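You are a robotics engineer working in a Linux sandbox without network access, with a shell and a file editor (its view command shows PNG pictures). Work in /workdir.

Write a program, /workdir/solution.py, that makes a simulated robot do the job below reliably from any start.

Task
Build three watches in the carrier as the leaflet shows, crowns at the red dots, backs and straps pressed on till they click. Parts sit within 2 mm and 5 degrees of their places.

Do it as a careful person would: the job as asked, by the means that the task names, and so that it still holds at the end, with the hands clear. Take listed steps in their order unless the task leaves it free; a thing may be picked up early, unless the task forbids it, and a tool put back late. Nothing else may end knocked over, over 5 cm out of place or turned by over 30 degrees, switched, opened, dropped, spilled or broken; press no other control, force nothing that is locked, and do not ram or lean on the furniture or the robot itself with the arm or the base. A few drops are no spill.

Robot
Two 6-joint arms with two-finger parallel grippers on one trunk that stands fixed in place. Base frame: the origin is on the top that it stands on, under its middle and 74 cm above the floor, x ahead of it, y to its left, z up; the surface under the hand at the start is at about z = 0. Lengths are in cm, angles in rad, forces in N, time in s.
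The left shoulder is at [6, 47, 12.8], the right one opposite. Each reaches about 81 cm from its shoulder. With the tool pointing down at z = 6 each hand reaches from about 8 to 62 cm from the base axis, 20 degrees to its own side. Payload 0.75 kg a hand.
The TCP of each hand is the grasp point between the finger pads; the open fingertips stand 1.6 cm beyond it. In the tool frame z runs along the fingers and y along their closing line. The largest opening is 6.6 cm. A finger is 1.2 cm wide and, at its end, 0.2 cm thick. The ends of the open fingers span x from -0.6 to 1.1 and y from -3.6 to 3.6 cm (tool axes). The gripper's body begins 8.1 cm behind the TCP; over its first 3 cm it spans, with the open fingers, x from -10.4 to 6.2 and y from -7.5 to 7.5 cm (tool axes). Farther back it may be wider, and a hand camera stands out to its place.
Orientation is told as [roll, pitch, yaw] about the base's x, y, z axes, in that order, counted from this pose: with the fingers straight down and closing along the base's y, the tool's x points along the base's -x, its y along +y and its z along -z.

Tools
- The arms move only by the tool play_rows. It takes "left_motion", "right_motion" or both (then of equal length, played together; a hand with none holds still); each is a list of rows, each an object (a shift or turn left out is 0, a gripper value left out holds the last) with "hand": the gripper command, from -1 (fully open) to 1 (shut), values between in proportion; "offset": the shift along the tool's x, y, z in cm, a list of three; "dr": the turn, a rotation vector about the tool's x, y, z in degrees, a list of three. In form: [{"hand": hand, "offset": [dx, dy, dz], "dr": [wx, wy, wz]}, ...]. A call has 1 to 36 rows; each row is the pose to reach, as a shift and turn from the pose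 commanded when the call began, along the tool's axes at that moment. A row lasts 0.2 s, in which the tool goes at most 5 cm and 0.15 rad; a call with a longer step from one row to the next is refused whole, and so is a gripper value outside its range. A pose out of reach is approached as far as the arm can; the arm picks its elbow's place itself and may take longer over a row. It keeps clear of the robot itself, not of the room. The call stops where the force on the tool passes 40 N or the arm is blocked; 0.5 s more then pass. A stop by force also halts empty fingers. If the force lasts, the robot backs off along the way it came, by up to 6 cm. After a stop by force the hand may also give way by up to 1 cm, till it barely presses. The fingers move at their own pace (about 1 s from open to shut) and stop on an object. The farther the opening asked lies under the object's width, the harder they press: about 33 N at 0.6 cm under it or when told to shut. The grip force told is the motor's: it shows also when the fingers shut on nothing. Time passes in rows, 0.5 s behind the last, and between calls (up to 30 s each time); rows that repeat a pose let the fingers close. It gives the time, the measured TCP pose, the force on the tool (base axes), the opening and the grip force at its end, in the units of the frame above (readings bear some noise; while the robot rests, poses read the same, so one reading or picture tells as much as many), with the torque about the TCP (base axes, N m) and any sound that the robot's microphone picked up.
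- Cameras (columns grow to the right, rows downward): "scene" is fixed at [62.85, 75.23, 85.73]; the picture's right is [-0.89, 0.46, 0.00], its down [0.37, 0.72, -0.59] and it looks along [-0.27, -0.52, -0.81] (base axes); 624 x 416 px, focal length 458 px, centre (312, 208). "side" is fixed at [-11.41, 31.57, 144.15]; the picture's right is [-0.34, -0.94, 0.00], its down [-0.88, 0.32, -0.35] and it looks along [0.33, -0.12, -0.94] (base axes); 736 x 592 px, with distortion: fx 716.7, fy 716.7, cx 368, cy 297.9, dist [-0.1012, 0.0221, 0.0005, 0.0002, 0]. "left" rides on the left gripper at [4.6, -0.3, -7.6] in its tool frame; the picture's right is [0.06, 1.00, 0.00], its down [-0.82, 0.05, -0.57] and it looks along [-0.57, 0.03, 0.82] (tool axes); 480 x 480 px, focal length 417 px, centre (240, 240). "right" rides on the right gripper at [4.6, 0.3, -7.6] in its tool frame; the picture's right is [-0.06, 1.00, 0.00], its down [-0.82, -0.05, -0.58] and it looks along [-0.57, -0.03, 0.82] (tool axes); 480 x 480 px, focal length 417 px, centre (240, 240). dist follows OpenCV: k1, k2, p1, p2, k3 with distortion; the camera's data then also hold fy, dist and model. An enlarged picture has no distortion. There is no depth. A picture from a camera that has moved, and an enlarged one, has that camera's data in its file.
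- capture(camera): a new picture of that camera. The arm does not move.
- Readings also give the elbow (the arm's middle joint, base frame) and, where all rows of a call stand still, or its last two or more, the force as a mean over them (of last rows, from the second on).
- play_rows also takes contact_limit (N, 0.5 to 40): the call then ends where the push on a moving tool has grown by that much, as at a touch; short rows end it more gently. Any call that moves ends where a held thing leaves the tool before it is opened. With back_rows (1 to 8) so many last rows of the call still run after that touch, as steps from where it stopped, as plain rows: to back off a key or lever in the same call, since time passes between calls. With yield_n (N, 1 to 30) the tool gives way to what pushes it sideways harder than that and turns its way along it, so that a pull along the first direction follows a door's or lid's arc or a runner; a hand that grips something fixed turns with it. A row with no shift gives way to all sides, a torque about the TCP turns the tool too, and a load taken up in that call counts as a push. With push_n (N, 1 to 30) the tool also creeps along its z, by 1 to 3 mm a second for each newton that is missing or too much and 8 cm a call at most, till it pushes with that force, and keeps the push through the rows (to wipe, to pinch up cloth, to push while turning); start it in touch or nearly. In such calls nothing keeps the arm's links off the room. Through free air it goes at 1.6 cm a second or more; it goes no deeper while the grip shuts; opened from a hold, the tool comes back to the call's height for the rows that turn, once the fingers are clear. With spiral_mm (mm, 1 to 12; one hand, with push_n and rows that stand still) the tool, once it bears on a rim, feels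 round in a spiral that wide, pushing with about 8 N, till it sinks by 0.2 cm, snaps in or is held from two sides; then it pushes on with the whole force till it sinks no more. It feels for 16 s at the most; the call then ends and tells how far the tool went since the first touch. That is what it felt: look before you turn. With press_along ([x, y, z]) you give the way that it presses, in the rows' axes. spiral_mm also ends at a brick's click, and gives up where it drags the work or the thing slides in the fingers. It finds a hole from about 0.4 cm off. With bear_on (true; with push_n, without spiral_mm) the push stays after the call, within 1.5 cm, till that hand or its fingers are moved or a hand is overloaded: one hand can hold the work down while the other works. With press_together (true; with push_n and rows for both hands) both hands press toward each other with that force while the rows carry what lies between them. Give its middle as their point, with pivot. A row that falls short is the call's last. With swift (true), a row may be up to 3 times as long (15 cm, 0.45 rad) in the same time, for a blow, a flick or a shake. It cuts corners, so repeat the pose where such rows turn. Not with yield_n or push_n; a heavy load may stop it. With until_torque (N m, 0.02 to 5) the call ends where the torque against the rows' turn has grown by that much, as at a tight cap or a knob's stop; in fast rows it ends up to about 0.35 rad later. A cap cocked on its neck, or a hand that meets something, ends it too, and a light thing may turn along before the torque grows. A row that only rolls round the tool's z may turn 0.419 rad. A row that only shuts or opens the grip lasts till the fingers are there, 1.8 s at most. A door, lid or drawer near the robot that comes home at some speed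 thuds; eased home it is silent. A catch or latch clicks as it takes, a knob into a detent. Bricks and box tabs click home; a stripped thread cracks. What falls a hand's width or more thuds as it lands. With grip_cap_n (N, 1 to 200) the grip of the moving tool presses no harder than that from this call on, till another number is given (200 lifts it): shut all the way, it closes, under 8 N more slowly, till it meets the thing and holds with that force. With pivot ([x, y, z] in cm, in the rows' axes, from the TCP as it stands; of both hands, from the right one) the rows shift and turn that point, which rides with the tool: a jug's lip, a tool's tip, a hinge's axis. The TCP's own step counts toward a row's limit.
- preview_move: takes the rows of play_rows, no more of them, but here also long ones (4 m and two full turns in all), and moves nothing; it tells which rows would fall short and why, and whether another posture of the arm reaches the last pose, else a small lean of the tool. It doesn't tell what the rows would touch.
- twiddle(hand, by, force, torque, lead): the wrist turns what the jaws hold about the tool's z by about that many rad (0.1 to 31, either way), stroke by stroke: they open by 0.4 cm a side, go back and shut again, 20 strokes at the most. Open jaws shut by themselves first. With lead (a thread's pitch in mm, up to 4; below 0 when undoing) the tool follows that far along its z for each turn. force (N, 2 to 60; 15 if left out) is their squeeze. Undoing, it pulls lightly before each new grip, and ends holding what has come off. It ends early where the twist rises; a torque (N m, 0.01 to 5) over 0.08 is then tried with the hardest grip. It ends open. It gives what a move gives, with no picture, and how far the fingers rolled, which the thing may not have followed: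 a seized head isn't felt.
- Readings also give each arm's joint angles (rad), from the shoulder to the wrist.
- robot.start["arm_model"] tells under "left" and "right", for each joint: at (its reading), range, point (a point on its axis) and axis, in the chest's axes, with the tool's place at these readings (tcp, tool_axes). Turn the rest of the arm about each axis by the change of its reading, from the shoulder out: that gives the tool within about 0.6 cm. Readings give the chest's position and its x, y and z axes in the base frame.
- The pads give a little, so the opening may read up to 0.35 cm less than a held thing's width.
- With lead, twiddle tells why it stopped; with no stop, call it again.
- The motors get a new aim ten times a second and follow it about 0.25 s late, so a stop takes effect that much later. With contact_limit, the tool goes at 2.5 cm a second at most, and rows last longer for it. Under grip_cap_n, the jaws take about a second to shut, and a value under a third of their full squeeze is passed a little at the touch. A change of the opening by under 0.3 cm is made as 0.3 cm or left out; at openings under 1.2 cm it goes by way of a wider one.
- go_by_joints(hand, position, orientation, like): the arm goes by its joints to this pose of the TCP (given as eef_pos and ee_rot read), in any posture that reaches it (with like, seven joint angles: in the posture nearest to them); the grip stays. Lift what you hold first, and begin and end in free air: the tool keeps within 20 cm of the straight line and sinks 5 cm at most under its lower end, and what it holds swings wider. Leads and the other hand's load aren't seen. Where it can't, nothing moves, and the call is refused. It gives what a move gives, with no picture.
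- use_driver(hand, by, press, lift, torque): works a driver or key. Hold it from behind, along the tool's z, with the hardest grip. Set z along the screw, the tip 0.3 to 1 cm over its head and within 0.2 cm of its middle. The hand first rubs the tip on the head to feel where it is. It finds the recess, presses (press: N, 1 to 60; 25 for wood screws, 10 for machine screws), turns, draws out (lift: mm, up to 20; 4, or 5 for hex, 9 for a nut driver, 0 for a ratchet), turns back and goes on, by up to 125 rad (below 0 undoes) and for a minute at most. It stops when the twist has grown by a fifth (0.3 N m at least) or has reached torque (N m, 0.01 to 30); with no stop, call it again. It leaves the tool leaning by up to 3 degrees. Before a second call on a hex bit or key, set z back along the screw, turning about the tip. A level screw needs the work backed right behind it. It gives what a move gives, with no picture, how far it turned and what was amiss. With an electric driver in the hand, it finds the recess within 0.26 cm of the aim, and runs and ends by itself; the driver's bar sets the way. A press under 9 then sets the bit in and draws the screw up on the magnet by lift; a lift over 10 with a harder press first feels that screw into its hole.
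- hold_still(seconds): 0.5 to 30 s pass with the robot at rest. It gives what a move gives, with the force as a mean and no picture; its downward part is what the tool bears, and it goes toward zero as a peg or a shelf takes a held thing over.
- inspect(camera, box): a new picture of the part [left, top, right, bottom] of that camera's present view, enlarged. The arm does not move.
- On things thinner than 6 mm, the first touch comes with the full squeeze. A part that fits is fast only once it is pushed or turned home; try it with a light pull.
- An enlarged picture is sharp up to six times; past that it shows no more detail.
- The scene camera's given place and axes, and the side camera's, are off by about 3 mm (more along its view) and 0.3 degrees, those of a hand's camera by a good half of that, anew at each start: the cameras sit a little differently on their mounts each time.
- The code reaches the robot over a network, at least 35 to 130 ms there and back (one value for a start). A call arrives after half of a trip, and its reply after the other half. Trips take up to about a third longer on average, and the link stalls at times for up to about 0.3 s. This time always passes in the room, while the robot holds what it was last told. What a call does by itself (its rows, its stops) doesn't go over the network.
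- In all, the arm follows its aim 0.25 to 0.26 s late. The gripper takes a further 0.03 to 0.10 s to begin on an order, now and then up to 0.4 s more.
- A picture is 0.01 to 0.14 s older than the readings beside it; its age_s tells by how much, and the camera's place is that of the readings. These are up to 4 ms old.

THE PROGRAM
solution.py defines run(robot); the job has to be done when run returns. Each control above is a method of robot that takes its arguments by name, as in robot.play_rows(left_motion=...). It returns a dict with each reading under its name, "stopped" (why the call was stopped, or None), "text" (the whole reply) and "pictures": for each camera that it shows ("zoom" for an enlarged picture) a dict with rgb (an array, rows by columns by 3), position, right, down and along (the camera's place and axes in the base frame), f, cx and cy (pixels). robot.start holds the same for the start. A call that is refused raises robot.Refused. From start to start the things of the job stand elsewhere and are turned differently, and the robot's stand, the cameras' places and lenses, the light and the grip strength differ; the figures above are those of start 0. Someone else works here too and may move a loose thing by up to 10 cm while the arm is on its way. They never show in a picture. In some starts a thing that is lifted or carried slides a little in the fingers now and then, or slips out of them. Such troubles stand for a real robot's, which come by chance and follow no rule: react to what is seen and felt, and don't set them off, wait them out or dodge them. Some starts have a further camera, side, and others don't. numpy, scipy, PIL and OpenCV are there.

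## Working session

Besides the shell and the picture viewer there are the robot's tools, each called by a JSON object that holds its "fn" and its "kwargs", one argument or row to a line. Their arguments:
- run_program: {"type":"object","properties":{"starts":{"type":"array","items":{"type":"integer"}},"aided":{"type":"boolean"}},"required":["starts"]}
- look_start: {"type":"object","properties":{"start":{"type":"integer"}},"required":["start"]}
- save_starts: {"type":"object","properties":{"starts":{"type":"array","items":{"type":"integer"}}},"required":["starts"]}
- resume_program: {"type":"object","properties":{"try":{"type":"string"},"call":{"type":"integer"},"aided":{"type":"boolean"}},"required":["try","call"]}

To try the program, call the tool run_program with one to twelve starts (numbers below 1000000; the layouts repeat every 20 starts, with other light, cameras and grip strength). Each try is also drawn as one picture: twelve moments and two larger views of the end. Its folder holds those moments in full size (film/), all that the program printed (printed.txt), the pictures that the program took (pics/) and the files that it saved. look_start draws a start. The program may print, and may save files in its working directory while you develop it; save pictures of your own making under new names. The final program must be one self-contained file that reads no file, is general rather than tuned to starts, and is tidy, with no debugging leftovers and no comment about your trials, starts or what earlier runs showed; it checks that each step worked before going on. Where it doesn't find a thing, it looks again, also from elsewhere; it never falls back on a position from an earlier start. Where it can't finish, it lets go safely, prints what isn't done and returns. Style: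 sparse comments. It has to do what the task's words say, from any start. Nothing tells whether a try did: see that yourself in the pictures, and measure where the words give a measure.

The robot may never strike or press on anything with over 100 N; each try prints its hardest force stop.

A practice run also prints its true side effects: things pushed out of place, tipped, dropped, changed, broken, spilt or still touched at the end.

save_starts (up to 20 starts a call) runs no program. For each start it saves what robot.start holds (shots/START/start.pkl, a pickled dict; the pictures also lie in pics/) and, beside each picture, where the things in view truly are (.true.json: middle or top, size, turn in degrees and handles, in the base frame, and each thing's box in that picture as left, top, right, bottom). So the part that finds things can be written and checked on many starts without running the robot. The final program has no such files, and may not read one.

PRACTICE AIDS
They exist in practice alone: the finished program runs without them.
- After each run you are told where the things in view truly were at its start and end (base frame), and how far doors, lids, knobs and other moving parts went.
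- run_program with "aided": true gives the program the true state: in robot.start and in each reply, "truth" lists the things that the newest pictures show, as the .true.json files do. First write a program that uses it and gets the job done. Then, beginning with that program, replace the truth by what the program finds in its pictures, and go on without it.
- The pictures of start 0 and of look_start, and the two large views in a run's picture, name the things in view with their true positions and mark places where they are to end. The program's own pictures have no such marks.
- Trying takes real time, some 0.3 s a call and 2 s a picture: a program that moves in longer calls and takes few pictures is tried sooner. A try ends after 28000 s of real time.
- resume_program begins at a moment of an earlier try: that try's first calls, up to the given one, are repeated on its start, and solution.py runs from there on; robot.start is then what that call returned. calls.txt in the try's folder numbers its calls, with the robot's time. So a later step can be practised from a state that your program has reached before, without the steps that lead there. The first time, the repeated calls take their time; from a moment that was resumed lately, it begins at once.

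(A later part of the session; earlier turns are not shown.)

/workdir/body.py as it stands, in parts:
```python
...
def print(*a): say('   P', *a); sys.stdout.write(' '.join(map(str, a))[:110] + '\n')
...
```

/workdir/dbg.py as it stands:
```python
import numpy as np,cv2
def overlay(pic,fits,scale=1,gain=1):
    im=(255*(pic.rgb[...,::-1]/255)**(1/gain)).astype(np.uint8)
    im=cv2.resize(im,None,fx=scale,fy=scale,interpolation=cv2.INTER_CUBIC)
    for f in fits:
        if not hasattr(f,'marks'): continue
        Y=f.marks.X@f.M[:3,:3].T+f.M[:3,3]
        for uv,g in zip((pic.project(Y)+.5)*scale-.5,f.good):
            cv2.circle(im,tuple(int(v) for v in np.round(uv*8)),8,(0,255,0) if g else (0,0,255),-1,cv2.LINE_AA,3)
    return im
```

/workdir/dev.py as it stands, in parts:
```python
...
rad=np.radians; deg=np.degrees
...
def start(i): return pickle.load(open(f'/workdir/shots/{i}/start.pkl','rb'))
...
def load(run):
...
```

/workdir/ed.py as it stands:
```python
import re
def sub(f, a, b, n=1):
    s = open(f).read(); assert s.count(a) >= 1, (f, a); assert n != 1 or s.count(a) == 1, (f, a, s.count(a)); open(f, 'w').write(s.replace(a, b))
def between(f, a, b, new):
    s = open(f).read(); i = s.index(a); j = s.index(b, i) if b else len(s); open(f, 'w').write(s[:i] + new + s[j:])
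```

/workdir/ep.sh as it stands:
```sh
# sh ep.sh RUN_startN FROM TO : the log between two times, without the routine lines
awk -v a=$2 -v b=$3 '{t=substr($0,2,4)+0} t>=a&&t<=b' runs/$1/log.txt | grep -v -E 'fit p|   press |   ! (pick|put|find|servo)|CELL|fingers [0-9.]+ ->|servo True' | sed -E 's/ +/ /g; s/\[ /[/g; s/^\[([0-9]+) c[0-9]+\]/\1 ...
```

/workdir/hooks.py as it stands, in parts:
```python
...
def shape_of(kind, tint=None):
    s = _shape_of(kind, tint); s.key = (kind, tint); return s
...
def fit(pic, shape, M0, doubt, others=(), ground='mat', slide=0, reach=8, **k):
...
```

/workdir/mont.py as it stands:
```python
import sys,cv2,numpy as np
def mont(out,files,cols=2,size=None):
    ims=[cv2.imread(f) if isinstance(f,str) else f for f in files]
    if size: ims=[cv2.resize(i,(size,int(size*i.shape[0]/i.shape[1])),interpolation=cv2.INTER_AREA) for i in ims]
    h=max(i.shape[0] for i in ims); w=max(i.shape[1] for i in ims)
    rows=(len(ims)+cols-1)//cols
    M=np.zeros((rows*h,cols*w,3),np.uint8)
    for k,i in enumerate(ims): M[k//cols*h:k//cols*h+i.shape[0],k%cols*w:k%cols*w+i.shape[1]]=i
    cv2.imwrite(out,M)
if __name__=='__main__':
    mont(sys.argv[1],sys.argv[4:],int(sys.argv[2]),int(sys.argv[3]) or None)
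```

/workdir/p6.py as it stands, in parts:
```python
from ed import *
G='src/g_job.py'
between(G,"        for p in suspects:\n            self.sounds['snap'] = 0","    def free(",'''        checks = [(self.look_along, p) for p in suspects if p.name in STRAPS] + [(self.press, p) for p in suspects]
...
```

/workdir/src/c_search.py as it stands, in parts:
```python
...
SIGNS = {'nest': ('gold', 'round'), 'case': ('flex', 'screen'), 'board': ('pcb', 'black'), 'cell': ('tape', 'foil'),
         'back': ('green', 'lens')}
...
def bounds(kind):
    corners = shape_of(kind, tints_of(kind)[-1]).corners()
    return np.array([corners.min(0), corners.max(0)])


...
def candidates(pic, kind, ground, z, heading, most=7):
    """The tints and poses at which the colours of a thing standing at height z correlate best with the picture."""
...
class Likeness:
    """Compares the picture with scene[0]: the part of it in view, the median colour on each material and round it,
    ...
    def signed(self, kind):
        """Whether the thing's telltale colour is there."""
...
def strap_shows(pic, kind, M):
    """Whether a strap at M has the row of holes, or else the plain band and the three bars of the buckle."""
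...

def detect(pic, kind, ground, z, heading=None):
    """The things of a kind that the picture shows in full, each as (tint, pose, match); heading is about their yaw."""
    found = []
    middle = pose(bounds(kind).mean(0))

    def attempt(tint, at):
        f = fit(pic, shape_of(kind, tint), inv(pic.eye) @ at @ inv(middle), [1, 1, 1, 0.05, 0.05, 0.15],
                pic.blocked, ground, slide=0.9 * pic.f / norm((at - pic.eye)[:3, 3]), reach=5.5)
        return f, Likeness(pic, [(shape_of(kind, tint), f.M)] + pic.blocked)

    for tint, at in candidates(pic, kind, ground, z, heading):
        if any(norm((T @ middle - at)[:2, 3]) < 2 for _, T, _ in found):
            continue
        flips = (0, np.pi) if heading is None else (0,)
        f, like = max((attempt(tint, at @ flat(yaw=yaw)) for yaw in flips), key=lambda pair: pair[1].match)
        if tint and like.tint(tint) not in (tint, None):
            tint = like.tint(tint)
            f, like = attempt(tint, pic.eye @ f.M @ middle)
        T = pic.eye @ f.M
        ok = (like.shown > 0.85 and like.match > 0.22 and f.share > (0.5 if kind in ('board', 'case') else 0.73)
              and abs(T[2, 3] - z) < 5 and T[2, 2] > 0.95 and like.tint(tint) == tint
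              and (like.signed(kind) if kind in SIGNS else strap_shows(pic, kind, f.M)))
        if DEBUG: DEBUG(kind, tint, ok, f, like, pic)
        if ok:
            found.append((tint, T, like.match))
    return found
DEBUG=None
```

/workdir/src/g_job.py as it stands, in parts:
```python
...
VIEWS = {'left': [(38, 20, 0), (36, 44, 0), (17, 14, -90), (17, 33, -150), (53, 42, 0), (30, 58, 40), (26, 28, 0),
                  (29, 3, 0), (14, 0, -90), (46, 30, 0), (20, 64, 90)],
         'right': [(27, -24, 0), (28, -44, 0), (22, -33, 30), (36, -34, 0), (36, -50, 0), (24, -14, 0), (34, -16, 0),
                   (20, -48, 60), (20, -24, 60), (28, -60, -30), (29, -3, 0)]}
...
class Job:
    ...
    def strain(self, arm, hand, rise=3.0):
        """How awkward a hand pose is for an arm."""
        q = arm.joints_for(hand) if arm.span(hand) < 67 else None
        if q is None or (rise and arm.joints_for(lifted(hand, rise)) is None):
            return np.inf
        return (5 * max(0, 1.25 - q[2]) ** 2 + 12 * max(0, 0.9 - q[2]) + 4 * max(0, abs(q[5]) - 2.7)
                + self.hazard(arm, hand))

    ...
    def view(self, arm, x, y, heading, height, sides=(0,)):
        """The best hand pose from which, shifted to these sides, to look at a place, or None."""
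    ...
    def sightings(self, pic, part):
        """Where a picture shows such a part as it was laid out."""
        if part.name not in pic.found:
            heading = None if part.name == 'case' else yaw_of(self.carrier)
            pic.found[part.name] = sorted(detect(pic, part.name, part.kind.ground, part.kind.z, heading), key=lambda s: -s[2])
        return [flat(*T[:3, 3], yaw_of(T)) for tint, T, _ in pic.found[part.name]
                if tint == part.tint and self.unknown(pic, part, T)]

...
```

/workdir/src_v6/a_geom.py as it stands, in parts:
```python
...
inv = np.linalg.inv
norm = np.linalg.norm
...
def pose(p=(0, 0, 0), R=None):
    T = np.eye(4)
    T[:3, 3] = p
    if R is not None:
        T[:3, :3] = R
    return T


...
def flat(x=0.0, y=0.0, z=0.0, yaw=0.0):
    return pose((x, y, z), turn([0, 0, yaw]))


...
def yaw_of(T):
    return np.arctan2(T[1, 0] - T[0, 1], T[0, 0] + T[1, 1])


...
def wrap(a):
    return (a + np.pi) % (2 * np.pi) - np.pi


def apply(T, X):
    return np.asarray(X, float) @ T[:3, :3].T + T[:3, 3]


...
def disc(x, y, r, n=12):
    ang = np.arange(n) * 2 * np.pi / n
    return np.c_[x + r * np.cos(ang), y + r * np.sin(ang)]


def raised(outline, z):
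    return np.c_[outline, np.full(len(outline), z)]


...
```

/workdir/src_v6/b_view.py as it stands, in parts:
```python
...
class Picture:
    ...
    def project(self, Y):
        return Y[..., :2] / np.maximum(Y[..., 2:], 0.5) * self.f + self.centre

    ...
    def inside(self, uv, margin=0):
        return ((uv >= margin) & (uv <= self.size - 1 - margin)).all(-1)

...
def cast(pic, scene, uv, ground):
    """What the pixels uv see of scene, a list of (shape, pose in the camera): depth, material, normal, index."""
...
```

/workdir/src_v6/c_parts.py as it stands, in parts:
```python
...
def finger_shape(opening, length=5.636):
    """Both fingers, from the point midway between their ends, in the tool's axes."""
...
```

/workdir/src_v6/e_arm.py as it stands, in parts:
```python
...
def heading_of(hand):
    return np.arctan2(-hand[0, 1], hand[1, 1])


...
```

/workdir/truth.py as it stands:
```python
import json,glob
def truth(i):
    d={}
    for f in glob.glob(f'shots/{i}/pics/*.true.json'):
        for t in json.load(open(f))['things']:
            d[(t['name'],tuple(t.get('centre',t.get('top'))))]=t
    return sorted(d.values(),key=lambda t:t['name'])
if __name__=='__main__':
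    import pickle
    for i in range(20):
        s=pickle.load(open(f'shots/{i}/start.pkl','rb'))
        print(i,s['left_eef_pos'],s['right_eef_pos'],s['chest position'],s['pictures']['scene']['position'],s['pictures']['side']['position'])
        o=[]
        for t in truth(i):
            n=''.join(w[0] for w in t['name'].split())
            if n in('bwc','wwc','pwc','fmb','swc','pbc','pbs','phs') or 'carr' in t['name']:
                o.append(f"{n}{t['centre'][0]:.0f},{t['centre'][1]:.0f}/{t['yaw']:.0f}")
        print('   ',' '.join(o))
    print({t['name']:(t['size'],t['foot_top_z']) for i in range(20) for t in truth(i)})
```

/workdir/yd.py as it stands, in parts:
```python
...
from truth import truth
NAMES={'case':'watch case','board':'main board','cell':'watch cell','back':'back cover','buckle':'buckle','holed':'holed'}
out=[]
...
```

View /workdir/v/b.png

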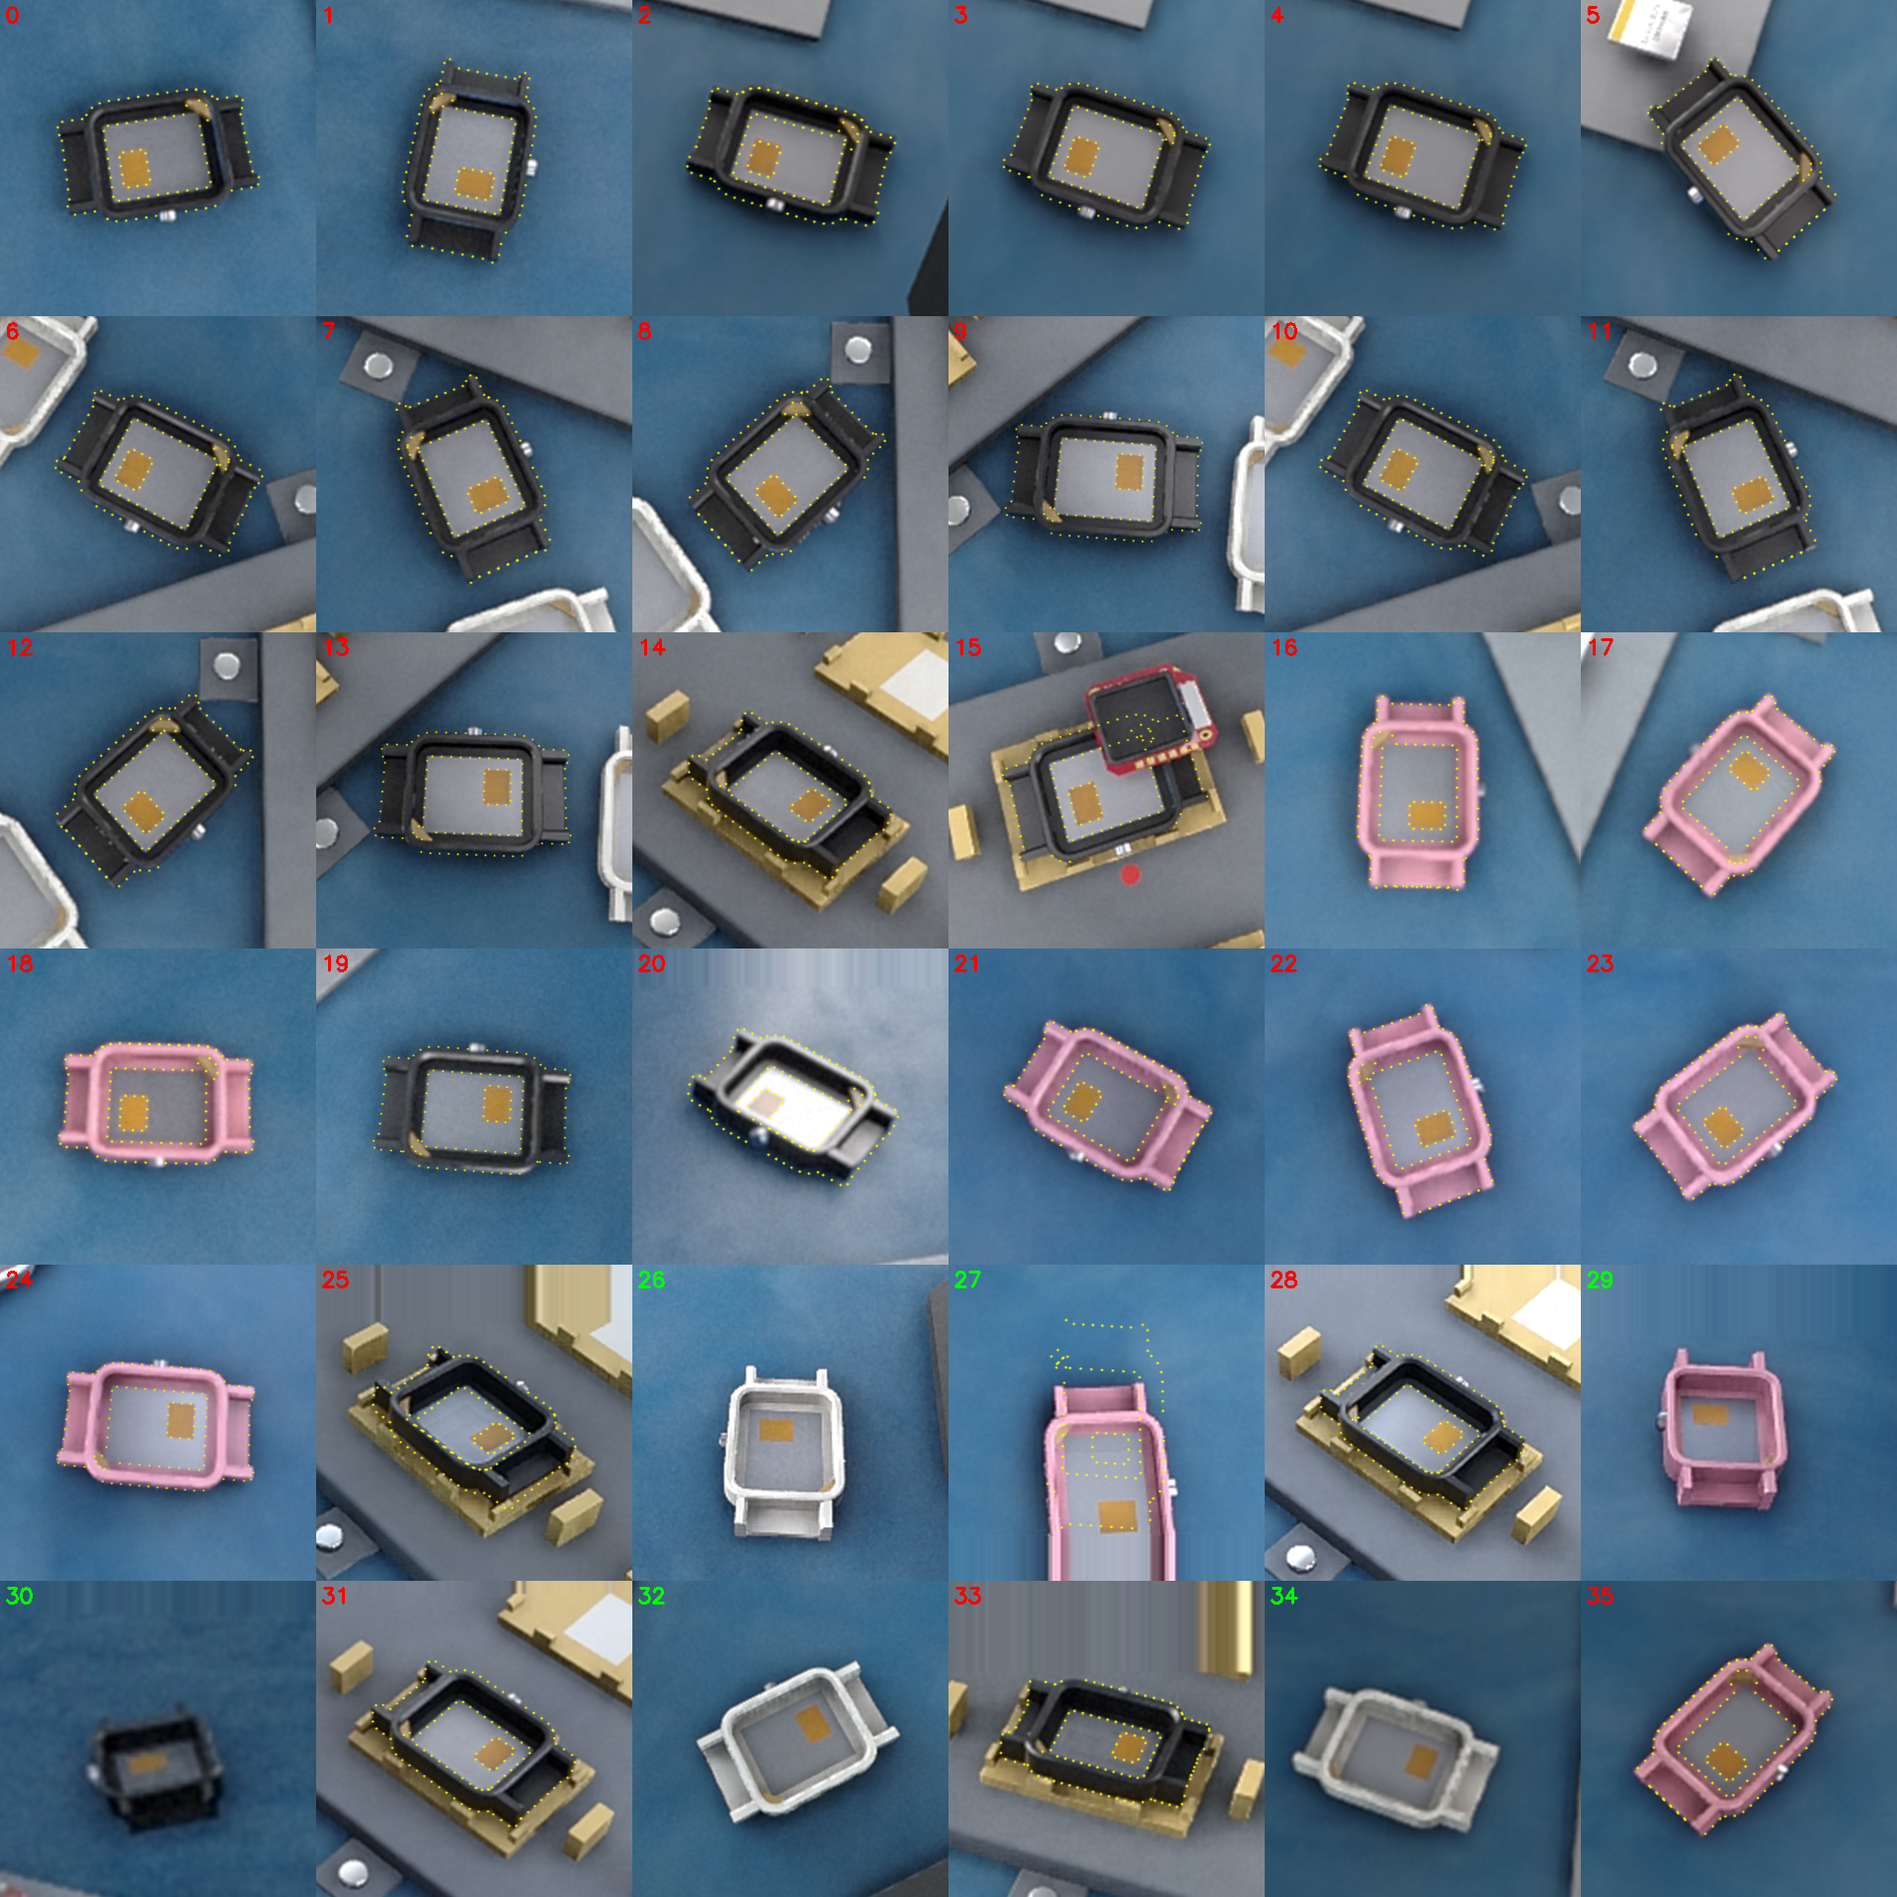

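```bash
cd /workdir && python - <<'E'
from dev import *
R=pickle.load(open('ye_case.pkl','rb'))
for k in [('045_start87',34),('049_start86',62),('050_start107',28),('050_start109',4)]:
    print(k,[(r['tint'],r['acc'],np.round(r['T'][:3,3],1).tolist(),round(deg(yaw_of(r['T']))),'s%.2f m%.2f v%.2f'%(r['share'],r['match'],r['shown'])) for r in R[k] if r['match']>.4])
E
python ys.py back 1 '0,1,2,3,4,6,8,9,10,11,13,15,16,31,34,42,46,48' >/dev/null
```

```text
('045_start87', 34) [('white', np.False_, [20.0, 38.7, 0.4], 138, 's0.83 m0.62 v1.00')]
('049_start86', 62) [('black', np.False_, [39.2, 33.2, 0.6], 97, 's0.30 m0.40 v1.00'), ('pink', np.False_, [27.3, 39.9, 0.9], 95, 's0.78 m0.47 v1.00')]
('050_start107', 28) [('white', np.False_, [19.5, 38.4, 0.5], 138, 's0.84 m0.65 v1.00'), ('black', np.True_, [24.8, 17.2, 1.1], -90, 's0.79 m0.72 v1.00')]
('050_start109', 4) [('white', np.False_, [43.0, 47.2, 0.9], 162, 's0.78 m0.76 v1.00'), ('black', np.True_, [59.3, 35.7, 0.7], 127, 's0.84 m0.72 v1.00'), ('black', np.False_, [42.8, 36.5, 0.6], 85, 's0.30 m0.49 v1.00'), ('pink', np.True_, [28.9, 41.8, 0.7], -127, 's0.90 m0.66 v1.00')]
```

View /workdir/v/a.png

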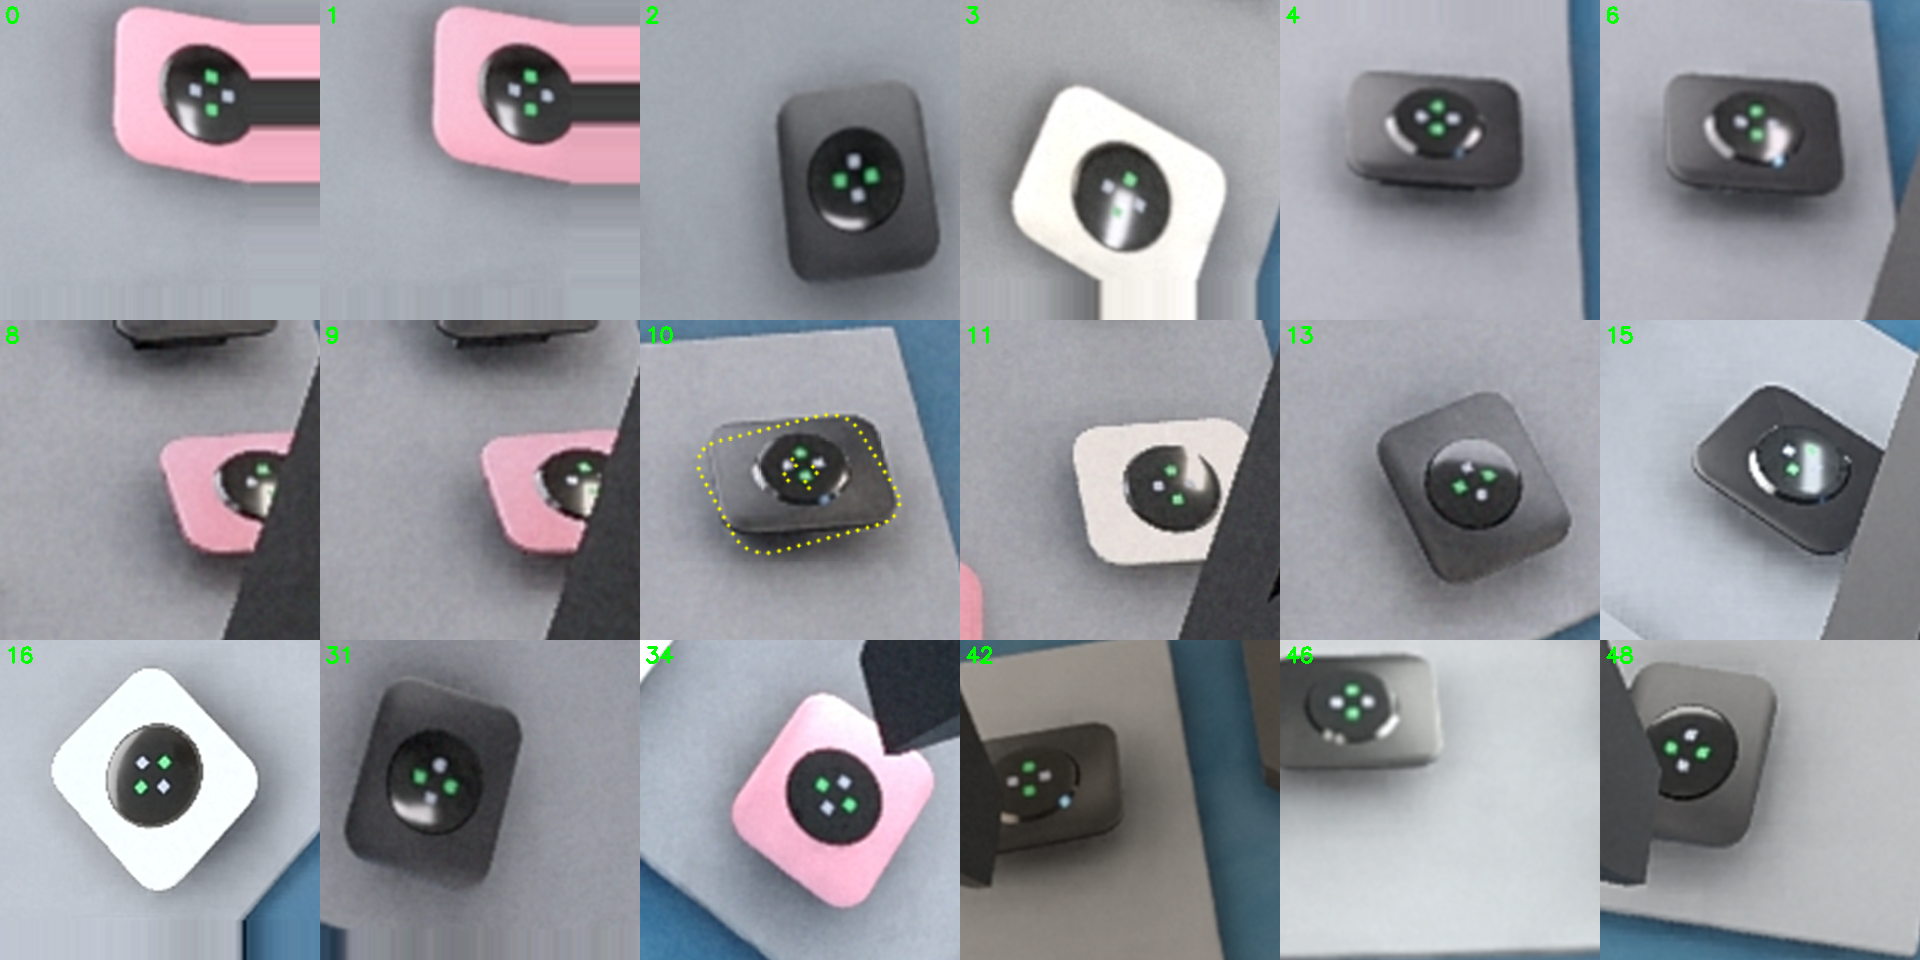

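```bash
cd /workdir && python - <<'E'
from dev import *
from truth import truth
R=pickle.load(open('ye_back.pkl','rb'))
for k in [('044_start62',267),('044_start65',216),('044_start65',241),('044_start68',678),('044_start69',255),('045_start80',164),('049_start89',36)]:
    print(k,[(r['tint'][0],int(r['acc']),np.round(r['T'][:2,3]).tolist(),round(deg(yaw_of(r['T']))),'s%.2f m%.2f'%(r['share'],r['match'])) for r in R[k] if r['match']>.3 and r['T'][0,3]<33], [t['centre'][:2] for t in truth(int(k[0][9:])%20) if 'back' in t['name']])
for i in range(20):
    t=truth(i); print([round([x['yaw'] for x in t if n in x['name']][0]) for n in ('back','board','watch cell','holed')],end=' ')
print(pickle.load(open('carriers.pkl','rb')))
E
```

```text
('044_start62', 267) [('b', 0, [20.0, -44.0], -103, 's0.48 m0.44')] [[22.1, -42.5], [21.6, -35.0], [21.2, -27.6]]
('044_start65', 216) [('p', 1, [30.0, -9.0], -90, 's0.98 m0.68'), ('w', 1, [23.0, -21.0], -72, 's1.00 m0.80'), ('b', 0, [23.0, -44.0], -51, 's0.63 m0.45')] [[23.1, -43.4], [21.6, -36.1], [20.0, -28.7]]
('044_start65', 241) [('b', 0, [23.0, -44.0], -52, 's0.58 m0.40')] [[23.1, -43.4], [21.6, -36.1], [20.0, -28.7]]
('044_start68', 678) [('b', 0, [32.0, -49.0], -44, 's0.41 m0.62')] [[32.6, -48.3], [29.5, -41.4], [26.4, -34.6]]
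('044_start69', 255) [('b', 1, [24.0, -39.0], -117, 's0.99 m0.74'), ('w', 0, [30.0, -26.0], -75, 's0.26 m0.35')] [[23.8, -38.9], [27.0, -32.1], [30.1, -25.3]]
('045_start80', 164) [('p', 1, [22.0, -18.0], -110, 's1.00 m0.84')] [[19.3, -26.0], [22.0, -19.0], [24.6, -12.0]]
('049_start89', 36) [('w', 1, [30.0, -26.0], -117, 's1.00 m0.94'), ('p', 0, [27.0, -33.0], -44, 's0.59 m0.74')] [[23.8, -38.9], [27.0, -32.1], [30.1, -25.3]]
[-111, -85, -85, -111] [-100, -90, -90, -100] [-86, -96, -96, -86] [-112, -84, -84, -112] [-99, -81, -81, -99] [-78, -82, -82, -78] [-74, -85, -85, -74] [-95, -90, -90, -95] [-66, -89, -89, -66] [-115, -95, -95, -115] [-100, -89, -89, -100] [-74, -92, -92, -74] [-92, -91, -91, -92] [-108, -97, -97, -108] [-85, -89, -89, -85] [-80, -101, -101, -80] [-103, -102, -102, -103] [-115, -94, -94, -115] [-110, -97, -97, -110] [-84, -92, -92, -84] {0: (np.float64(35.0), np.float64(10.0), np.float64(-90.0)), 1: (np.float64(34.5), np.float64(-10.0), np.float64(-90.0)), 2: (np.float64(34.5), np.float64(0.0), np.float64(-90.0)), 3: (np.float64(34.5), np.float64(-9.0), np.float64(-90.0)), 4: (np.float64(35.0), np.float64(-0.5), np.float64(-90.0)), 5: (np.float64(29.5), np.float64(0.0), np.float64(-90.0)), 6: (np.float64(34.5), np.float64(0.5), np.float64(-90.0)), 7: (np.float64(25.0), np.float64(10.0), np.float64(-90.0)), 8: (np.float64(35.5), np.float64(-5.0), np.float64(-90.0)), 9: (np.float64(35.0), np.float64(0.0), np.float64(-90.0)), 10: (np.float64(35.0), np.float64(-0.5), np.float64(-90.0)), 11: (np.float64(25.0), np.float64(0.0), np.float64(-90.0)), 12: (np.float64(30.0), np.float64(5.5), np.float64(-90.0)), 13: (np.float64(35.0), np.float64(-9.5), np.float64(-90.0)), 14: (np.float64(25.5), np.float64(6.5), np.float64(-90.0)), 15: (np.float64(35.0), np.float64(-10.5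), np.float64(-90.0)), 16: (np.float64(35.0), np.float64(0.0), np.float64(-90.0)), 17: (np.float64(35.0), np.float64(0.5), np.float64(-90.0)), 18: (np.float64(35.0), np.float64(-0.5), np.float64(-90.0)), 19: (np.float64(30.5), np.float64(0.0), np.float64(-91.5))}
```

```bash
cd /workdir && python - <<'E'
from ed import *
f='src/c_search.py'
between(f,"def detect(","DEBUG=None",'''def detect(pic, kind, ground, z, heading=None):
    """The things of a kind that the picture shows, each as (tint, pose, part in view); heading is about their yaw."""
    found = []
    middle = pose(bounds(kind).mean(0))

    def attempt(tint, at):
        f = fit(pic, shape_of(kind, tint), inv(pic.eye) @ at @ inv(middle), [1, 1, 1, 0.05, 0.05, 0.15],
                pic.blocked, ground, slide=0.9 * pic.f / norm((at - pic.eye)[:3, 3]), reach=5.5)
        return f, Likeness(pic, [(shape_of(kind, tint), f.M)] + pic.blocked)

    for tint, at in candidates(pic, kind, ground, z, heading):
        if any(norm((T @ middle - at)[:2, 3]) < 2 for _, T, _ in found):
            continue
        for yaw in {'case': (0, np.pi), 'back': (0, 0.5, -0.5, 1, -1)}.get(kind, (0,)):
            f, like = attempt(tint, at @ flat(yaw=yaw))
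            if tint and like.tint(tint) not in (tint, None):
                tint = like.tint(tint)
                f, like = attempt(tint, pic.eye @ f.M @ middle)
            T = pic.eye @ f.M
            ok = (like.shown > 0.6 and like.match > 0.22 and f.share > (0.5 if kind in ('board', 'case') else 0.73)
                  and abs(T[2, 3] - z) < 5 and T[2, 2] > 0.95 and like.tint(tint) == tint
                  and (like.signed(kind) if kind in SIGNS else strap_shows(pic, kind, f.M)))
            if DEBUG: DEBUG(kind, tint, ok, f, like, pic)
            if ok:
                found.append((tint, T, like.shown * f.share))
            if ok or like.match < 0.22:
                break
    return sorted(found, key=lambda sighting: -sighting[2])
''')
sub(f,'each as (tint, pose, part in view); heading','each as (tint, pose, clarity); heading')
f='src/g_job.py'
sub(f,"sorted(detect(pic, part.name, part.kind.ground, part.kind.z, heading), key=lambda s: -s[2])","detect(pic, part.name, part.kind.ground, part.kind.z, heading)")
E
cat > cov.py <<'E'
from dev import *
from truth import truth
class R: Refused=Exception
def job(i):
    r=R(); r.start=start(i); j=Job(r); x,y,a=pickle.load(open('carriers.pkl','rb'))[i]; j.carrier=flat(x,y,1.4,rad(a)); return j
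def cover(j,side,views,xy,rad_=3.6,height=23):
    arm=j.arms[side]; out=[]
    for x,y,h in views:
        hand=j.view(arm,x,y,rad(h),height)
        if hand is None: out.append(np.zeros(len(xy),bool)); print('no',x,y,h); continue
        p=Picture(j.arms[side].robot.start['pictures'][side]); p.eye=hand@inv(arm.mount)
        X=np.concatenate([raised(xy+d,0.8) for d in disc(0,0,rad_,8)]); Y=apply(inv(p.eye),X); uv=p.project(Y)
        ok=p.inside(uv,2)&(cast(p,[(finger_shape(6.6,8),arm.mount)],uv,'mat')[3]<0)&(norm(Y,axis=1)<46)
        out.append(ok.reshape(8,-1).all(0))
    return np.array(out)
E
python - <<'E'
from cov import *
j=job(2); g=np.stack(np.meshgrid(np.arange(0,70,1.),np.arange(-72,72,1.),indexing='ij'),-1).reshape(-1,2)
im=np.zeros((70,144,3),np.uint8)
for side in VIEWS:
    c=cover(j,side,VIEWS[side],g).sum(0).reshape(70,144); m=(g[:,1].reshape(70,144)>=0)==(side=='left')
    im[m]=np.array([[60,60,200],[80,200,220],[120,200,120],[200,230,200]])[np.minimum(c,3)][m]
im=cv2.resize(im[::-1,::-1],None,fx=9,fy=9,interpolation=cv2.INTER_NEAREST)
P=lambda x,y:(int((71.5-y)*9),int((69.5-x)*9))
for i in range(20):
    for t in truth(i):
        for n,c in (('watch case',(0,0,0)),('main board',(0,0,160)),('watch cell',(200,0,200)),('back cover',(200,100,0)),('strap',(255,255,255))):
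            if n in t['name']: cv2.circle(im,P(*t['centre'][:2]),4,c,-1)
for v in range(0,70,10): cv2.putText(im,str(v),P(v,0),0,.5,(0,0,0),1)
for v in range(-60,70,10): cv2.putText(im,str(v),P(0,v),0,.5,(0,0,0),1)
cv2.imwrite('v/a.png',im)
E
```

```text
(no output)
```

View /workdir/v/a.png

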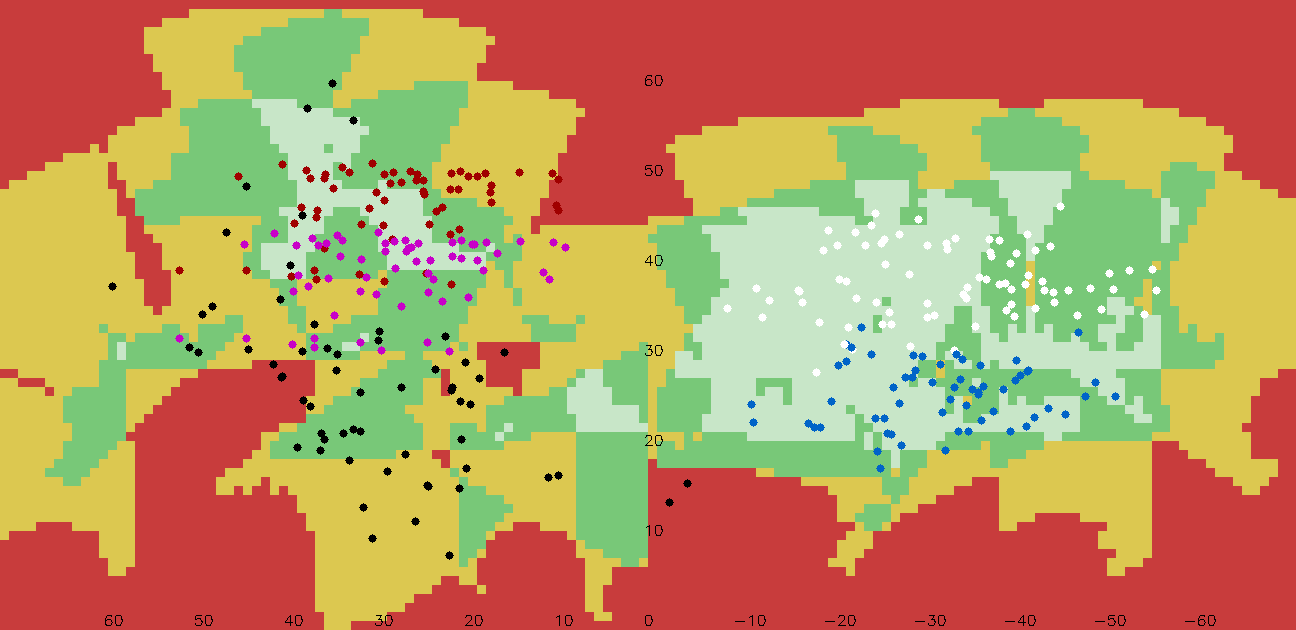

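```bash
cd /workdir && cat > cov2.py <<'E'
from cov import *
from multiprocessing import Pool
j=job(2); g=np.stack(np.meshgrid(np.arange(0,70,2.),np.arange(-16,72,2.),indexing='ij'),-1).reshape(-1,2)
def one(v):
    arm=j.arms['left']; hand=j.view(arm,v[0],v[1],rad(v[2]),23)
    if hand is None or abs(wrap(heading_of(hand)-rad(v[2])))>.1 or j.strain(arm,hand,0)>.3: return None
    return v,cover(j,'left',[v],g)[0],hand
if __name__=='__main__':
    j.carrier=flat(30,0,1.4,-np.pi/2)
    with Pool(2) as p: C=[c for c in p.map(one,[(x,y,h) for x in range(10,58,4) for y in range(-4,66,4) for h in (-150,-120,-90,-60,-30,0,30,60)],20) if c]
    pickle.dump(C,open('cov.pkl','wb')); print(len(C))
E
OMP_NUM_THREADS=1 python cov2.py; python - <<'E'
from cov2 import *
C=pickle.load(open('cov.pkl','rb')); A=np.array([c[1] for c in C])
P=np.array([t['centre'][:2] for i in range(20) for t in truth(i) if 'watch case' in t['name']]); Q=np.array([t['centre'][:2] for i in range(20) for t in truth(i) if 'board' in t['name'] or 'watch cell' in t['name']])
k=lambda P,s:np.exp(-((g[:,None]-P)**2).sum(-1)/2/s**2).sum(1)/len(P)/s**2
w=k(P,4)+.5*k(Q,4); w/=w.sum(); near=norm(g[:,None]-np.vstack([P,Q]),axis=-1).min(1)<10; w+=0.25*near/near.sum(); w*=norm(g-[6,47],axis=1)>11; w*=norm(g,axis=1)>6
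cost=np.array([1+0.08*abs(c[0][2])/30 for c in C]); n=np.zeros(len(g)); sel=[]
for it in range(13):
    b=((A@(w*0.2**n))/cost).argmax(); sel.append(b); n+=A[b]
for rep in range(3):
  for i in range(len(sel)):
    n-=A[sel[i]]; sel[i]=((A@(w*0.2**n))/cost).argmax(); n+=A[sel[i]]
n=np.zeros(len(g)); out=[]
while sel:
    b=max(sel,key=lambda b:A[b]@(w*0.1**n)); sel.remove(b); n+=A[b]; out.append(C[b][0]); print(C[b][0],np.round(C[b][2][:2,3]),'%.2f %.2f'%(w@(n>0)/w.sum(),w@(n>1)/w.sum()))
print(out); c=cover(j,'left',out,P); print(c.sum(0),(c.argmax(0)+1).reshape(20,3).max(1)); c=cover(j,'left',out,Q,2.4); print(c.sum(0).min(),(c.argmax(0)+1).reshape(20,6).max(1))
c=cover(j,'left',VIEWS['left'],P); print(c.sum(0),(c.argmax(0)+1).reshape(20,3).max(1))
E
```

```text
1179
(10, 28, 0) [ 5. 28.] 0.32 0.00
(42, 28, 0) [37. 28.] 0.54 0.00
(26, 48, 0) [21. 48.] 0.69 0.03
(26, 20, 0) [21. 20.] 0.79 0.24
(14, 8, -90) [14. 13.] 0.85 0.25
(14, 28, 30) [10. 26.] 0.89 0.44
(30, 8, 0) [25.  8.] 0.92 0.51
(34, 40, 0) [29. 40.] 0.94 0.68
(10, 12, 0) [ 5. 12.] 0.96 0.73
(38, 16, 0) [33. 16.] 0.97 0.79
(26, 56, 0) [21. 56.] 0.98 0.82
(46, 36, 0) [41. 36.] 0.99 0.86
(14, 24, 60) [11. 20.] 0.99 0.89
[(10, 28, 0), (42, 28, 0), (26, 48, 0), (26, 20, 0), (14, 8, -90), (14, 28, 30), (30, 8, 0), (34, 40, 0), (10, 12, 0), (38, 16, 0), (26, 56, 0), (46, 36, 0), (14, 24, 60)]
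[3 2 2 3 4 3 4 2 3 3 3 1 4 4 3 2 4 3 3 4 3 3 2 4 4 2 4 2 3 3 4 4 2 2 3 2 2 3 3 3 4 1 3 4 3 4 3 3 4 3 3 4 2 3 3 2 2 3 4 3] [4 4 5 5 1 3 1 2 8 3 4 9 3 5 3 6 1 6 5 1]
2 [8 7 3 7 4 4 4 3 7 2 4 2 3 4 2 4 3 7 2 2]
[2 1 1 0 1 2 2 1 0 3 1 2 2 2 1 2 2 1 2 0 1 1 3 2 1 2 1 2 0 1 1 2 2 1 1 1 1 1 1 1 2 2 1 2 2 2 2 3 1 2 1 1 1 2 1 1 3 2 0 1] [6 4 3 4 4 4 4 4 3 5 4 4 7 4 4 3 7 7 4 4]
```

```bash
cd /workdir && python - <<'E'
from cov2 import *
C=pickle.load(open('cov.pkl','rb')); C=[c for c in C if c[2][0,3]>=12 and norm(c[2][:2,3]-[6,47])>21 and norm(c[2][:2,3])>17]; A=np.array([c[1] for c in C])
P=np.array([t['centre'][:2] for i in range(20) for t in truth(i) if 'watch case' in t['name']]); Q=np.array([t['centre'][:2] for i in range(20) for t in truth(i) if 'board' in t['name'] or 'watch cell' in t['name']])
k=lambda P,s:np.exp(-((g[:,None]-P)**2).sum(-1)/2/s**2).sum(1)/len(P)/s**2
w=k(P,4)+.5*k(Q,4); w/=w.sum(); near=norm(g[:,None]-np.vstack([P,Q]),axis=-1).min(1)<10; w+=0.25*near/near.sum(); w*=norm(g-[6,47],axis=1)>11; w*=norm(g,axis=1)>6
cost=np.array([1+0.08*abs(c[0][2])/30 for c in C]); n=np.zeros(len(g)); sel=[]
for it in range(13):
    b=((A@(w*0.2**n))/cost).argmax(); sel.append(b); n+=A[b]
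for rep in range(3):
  for i in range(len(sel)):
    n-=A[sel[i]]; sel[i]=((A@(w*0.2**n))/cost).argmax(); n+=A[sel[i]]
n=np.zeros(len(g)); out=[]
while sel:
    b=max(sel,key=lambda b:A[b]@(w*0.1**n)); sel.remove(b); n+=A[b]; out.append(C[b][0]); print(C[b][0],np.round(C[b][2][:2,3]),'%.2f %.2f'%(w@(n>0)/w.sum(),w@(n>1)/w.sum()),end='; ')
print(out); c=cover(j,'left',out,P); print(c.sum(0),(c.argmax(0)+1).reshape(20,3).max(1)); c=cover(j,'left',out,Q,2.4); print(c.sum(0).min(),(c.argmax(0)+1).reshape(20,6).max(1))
E
```

```text
(22, 28, 0) [17. 28.] 0.38 0.00; (30, 36, 0) [25. 36.] 0.54 0.18; (34, 12, 0) [29. 12.] 0.65 0.23; (22, 32, -150) [26. 34.] 0.74 0.35; (34, 48, 0) [29. 48.] 0.81 0.43; (14, 12, -90) [14. 17.] 0.88 0.45; (46, 36, 0) [41. 36.] 0.92 0.49; (30, 8, 0) [25.  8.] 0.94 0.59; (30, 48, 60) [27. 44.] 0.96 0.65; (18, 24, 60) [15. 20.] 0.97 0.72; (42, 24, 0) [37. 24.] 0.98 0.80; (14, 8, -90) [14. 13.] 0.99 0.85; (18, 24, 0) [13. 24.] 0.99 0.89; [(22, 28, 0), (30, 36, 0), (34, 12, 0), (22, 32, -150), (34, 48, 0), (14, 12, -90), (46, 36, 0), (30, 8, 0), (30, 48, 60), (18, 24, 60), (42, 24, 0), (14, 8, -90), (18, 24, 0)]
[2 3 1 3 3 3 4 2 3 3 4 2 5 3 3 2 3 1 4 3 2 1 2 1 3 3 3 2 4 2 4 4 2 2 2 4 2 3 4 2 4 2 3 3 2 4 3 2 5 3 2 2 4 5 3 2 2 3 3 4] [ 9  4  6  6  3 13  3 10  6  7  1  5  5  6  5  4  3  8  7  2]
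2 [2 3 2 3 3 1 3 5 3 3 3 1 2 3 1 3 3 3 2 2]
```

```bash
cd /workdir && python - <<'E'
from ed import *
between('src/g_job.py',"VIEWS = {'left'","         'right': [(27","""VIEWS = {'left': [(34, 12, 0), (22, 28, 0), (30, 36, 0), (34, 48, 0), (46, 36, 0), (14, 12, -90), (22, 32, -150), (18, 24, 0),
                  (30, 48, 60), (42, 24, 0), (30, 8, 0), (14, 8, -90), (18, 24, 60)],
""")
E
W=400 sh ep.sh 050_start108 830 1060 | cut -c1-170 | head -60
```

```text
834 seen p234 back [-0.03 -0. -0.04] [0.1 0.7 -0. ] True
834 pressed back white True
834 INSTALL back white True real 945 MB 187
840 FOUND buckle strap pink [44.3 -33.03 1.03 -69.42] p235
854 picked buckle strap pink right heading 90 lean 0 opening 2.14 8.9 [-0.02 -0. 0.01] [-0. 0.1 0. ]
875 seen p244 buckle [0.04 -0.17 0.22] [1.8 -0.1 -0.4] True
875 put seat
901 EVENT stopped in row 4 (right hand): the force on the tool passed its limit at 40 N (the reading []
909 ALONG p248 buckle pink [0.02 -0.14 0. ] [0.2 -0.1 -0.5] case [0.02 -0.02 0. ] [0. 0. -0.1] True
909 pressed buckle strap pink False
928 seen p252 case [-0.05 0.05 -0.02] [0.9 1. 0.3] True
928 nudged case pink proud inf
955 ALONG p255 buckle pink [0.06 -0.29 -0.07] [1.7 0.5 0.3] case [0.02 -0.01 0. ] [0. 0. -0.2] True
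955 pressed buckle strap pink False
972 picked buckle strap pink right heading 90 lean 0 opening 2.14 8.7 [0.02 0. -0.06] [0. 0.1 0. ]
986 seen p263 buckle [-0.44 -0.18 0.26] [2.4 0.3 -0.3] False
986 put seat
1000 picked buckle strap pink right heading 90 lean 0 opening 2.15 7.9 [-0.01 0. -0.1 ] [-0. 0. 0.]
1012 seen p270 buckle [-0.26 -0.18 0.35] [2.6 -0.2 -0.1] False
1012 put seat
1024 picked buckle strap pink right heading 90 lean 0 opening 2.14 8.3 [-0.02 -0. 0.02] [-0. -0.4 -0. ]
1041 seen p279 buckle [-0.35 -0.03 0.27] [2.5 -0.3 0.2] False
1041 put seat
1053 picked buckle strap pink right heading 90 lean 0 opening 2.15 8.3 [-0.02 0. -0.1 ] [0. -0.1 -0. ]
```

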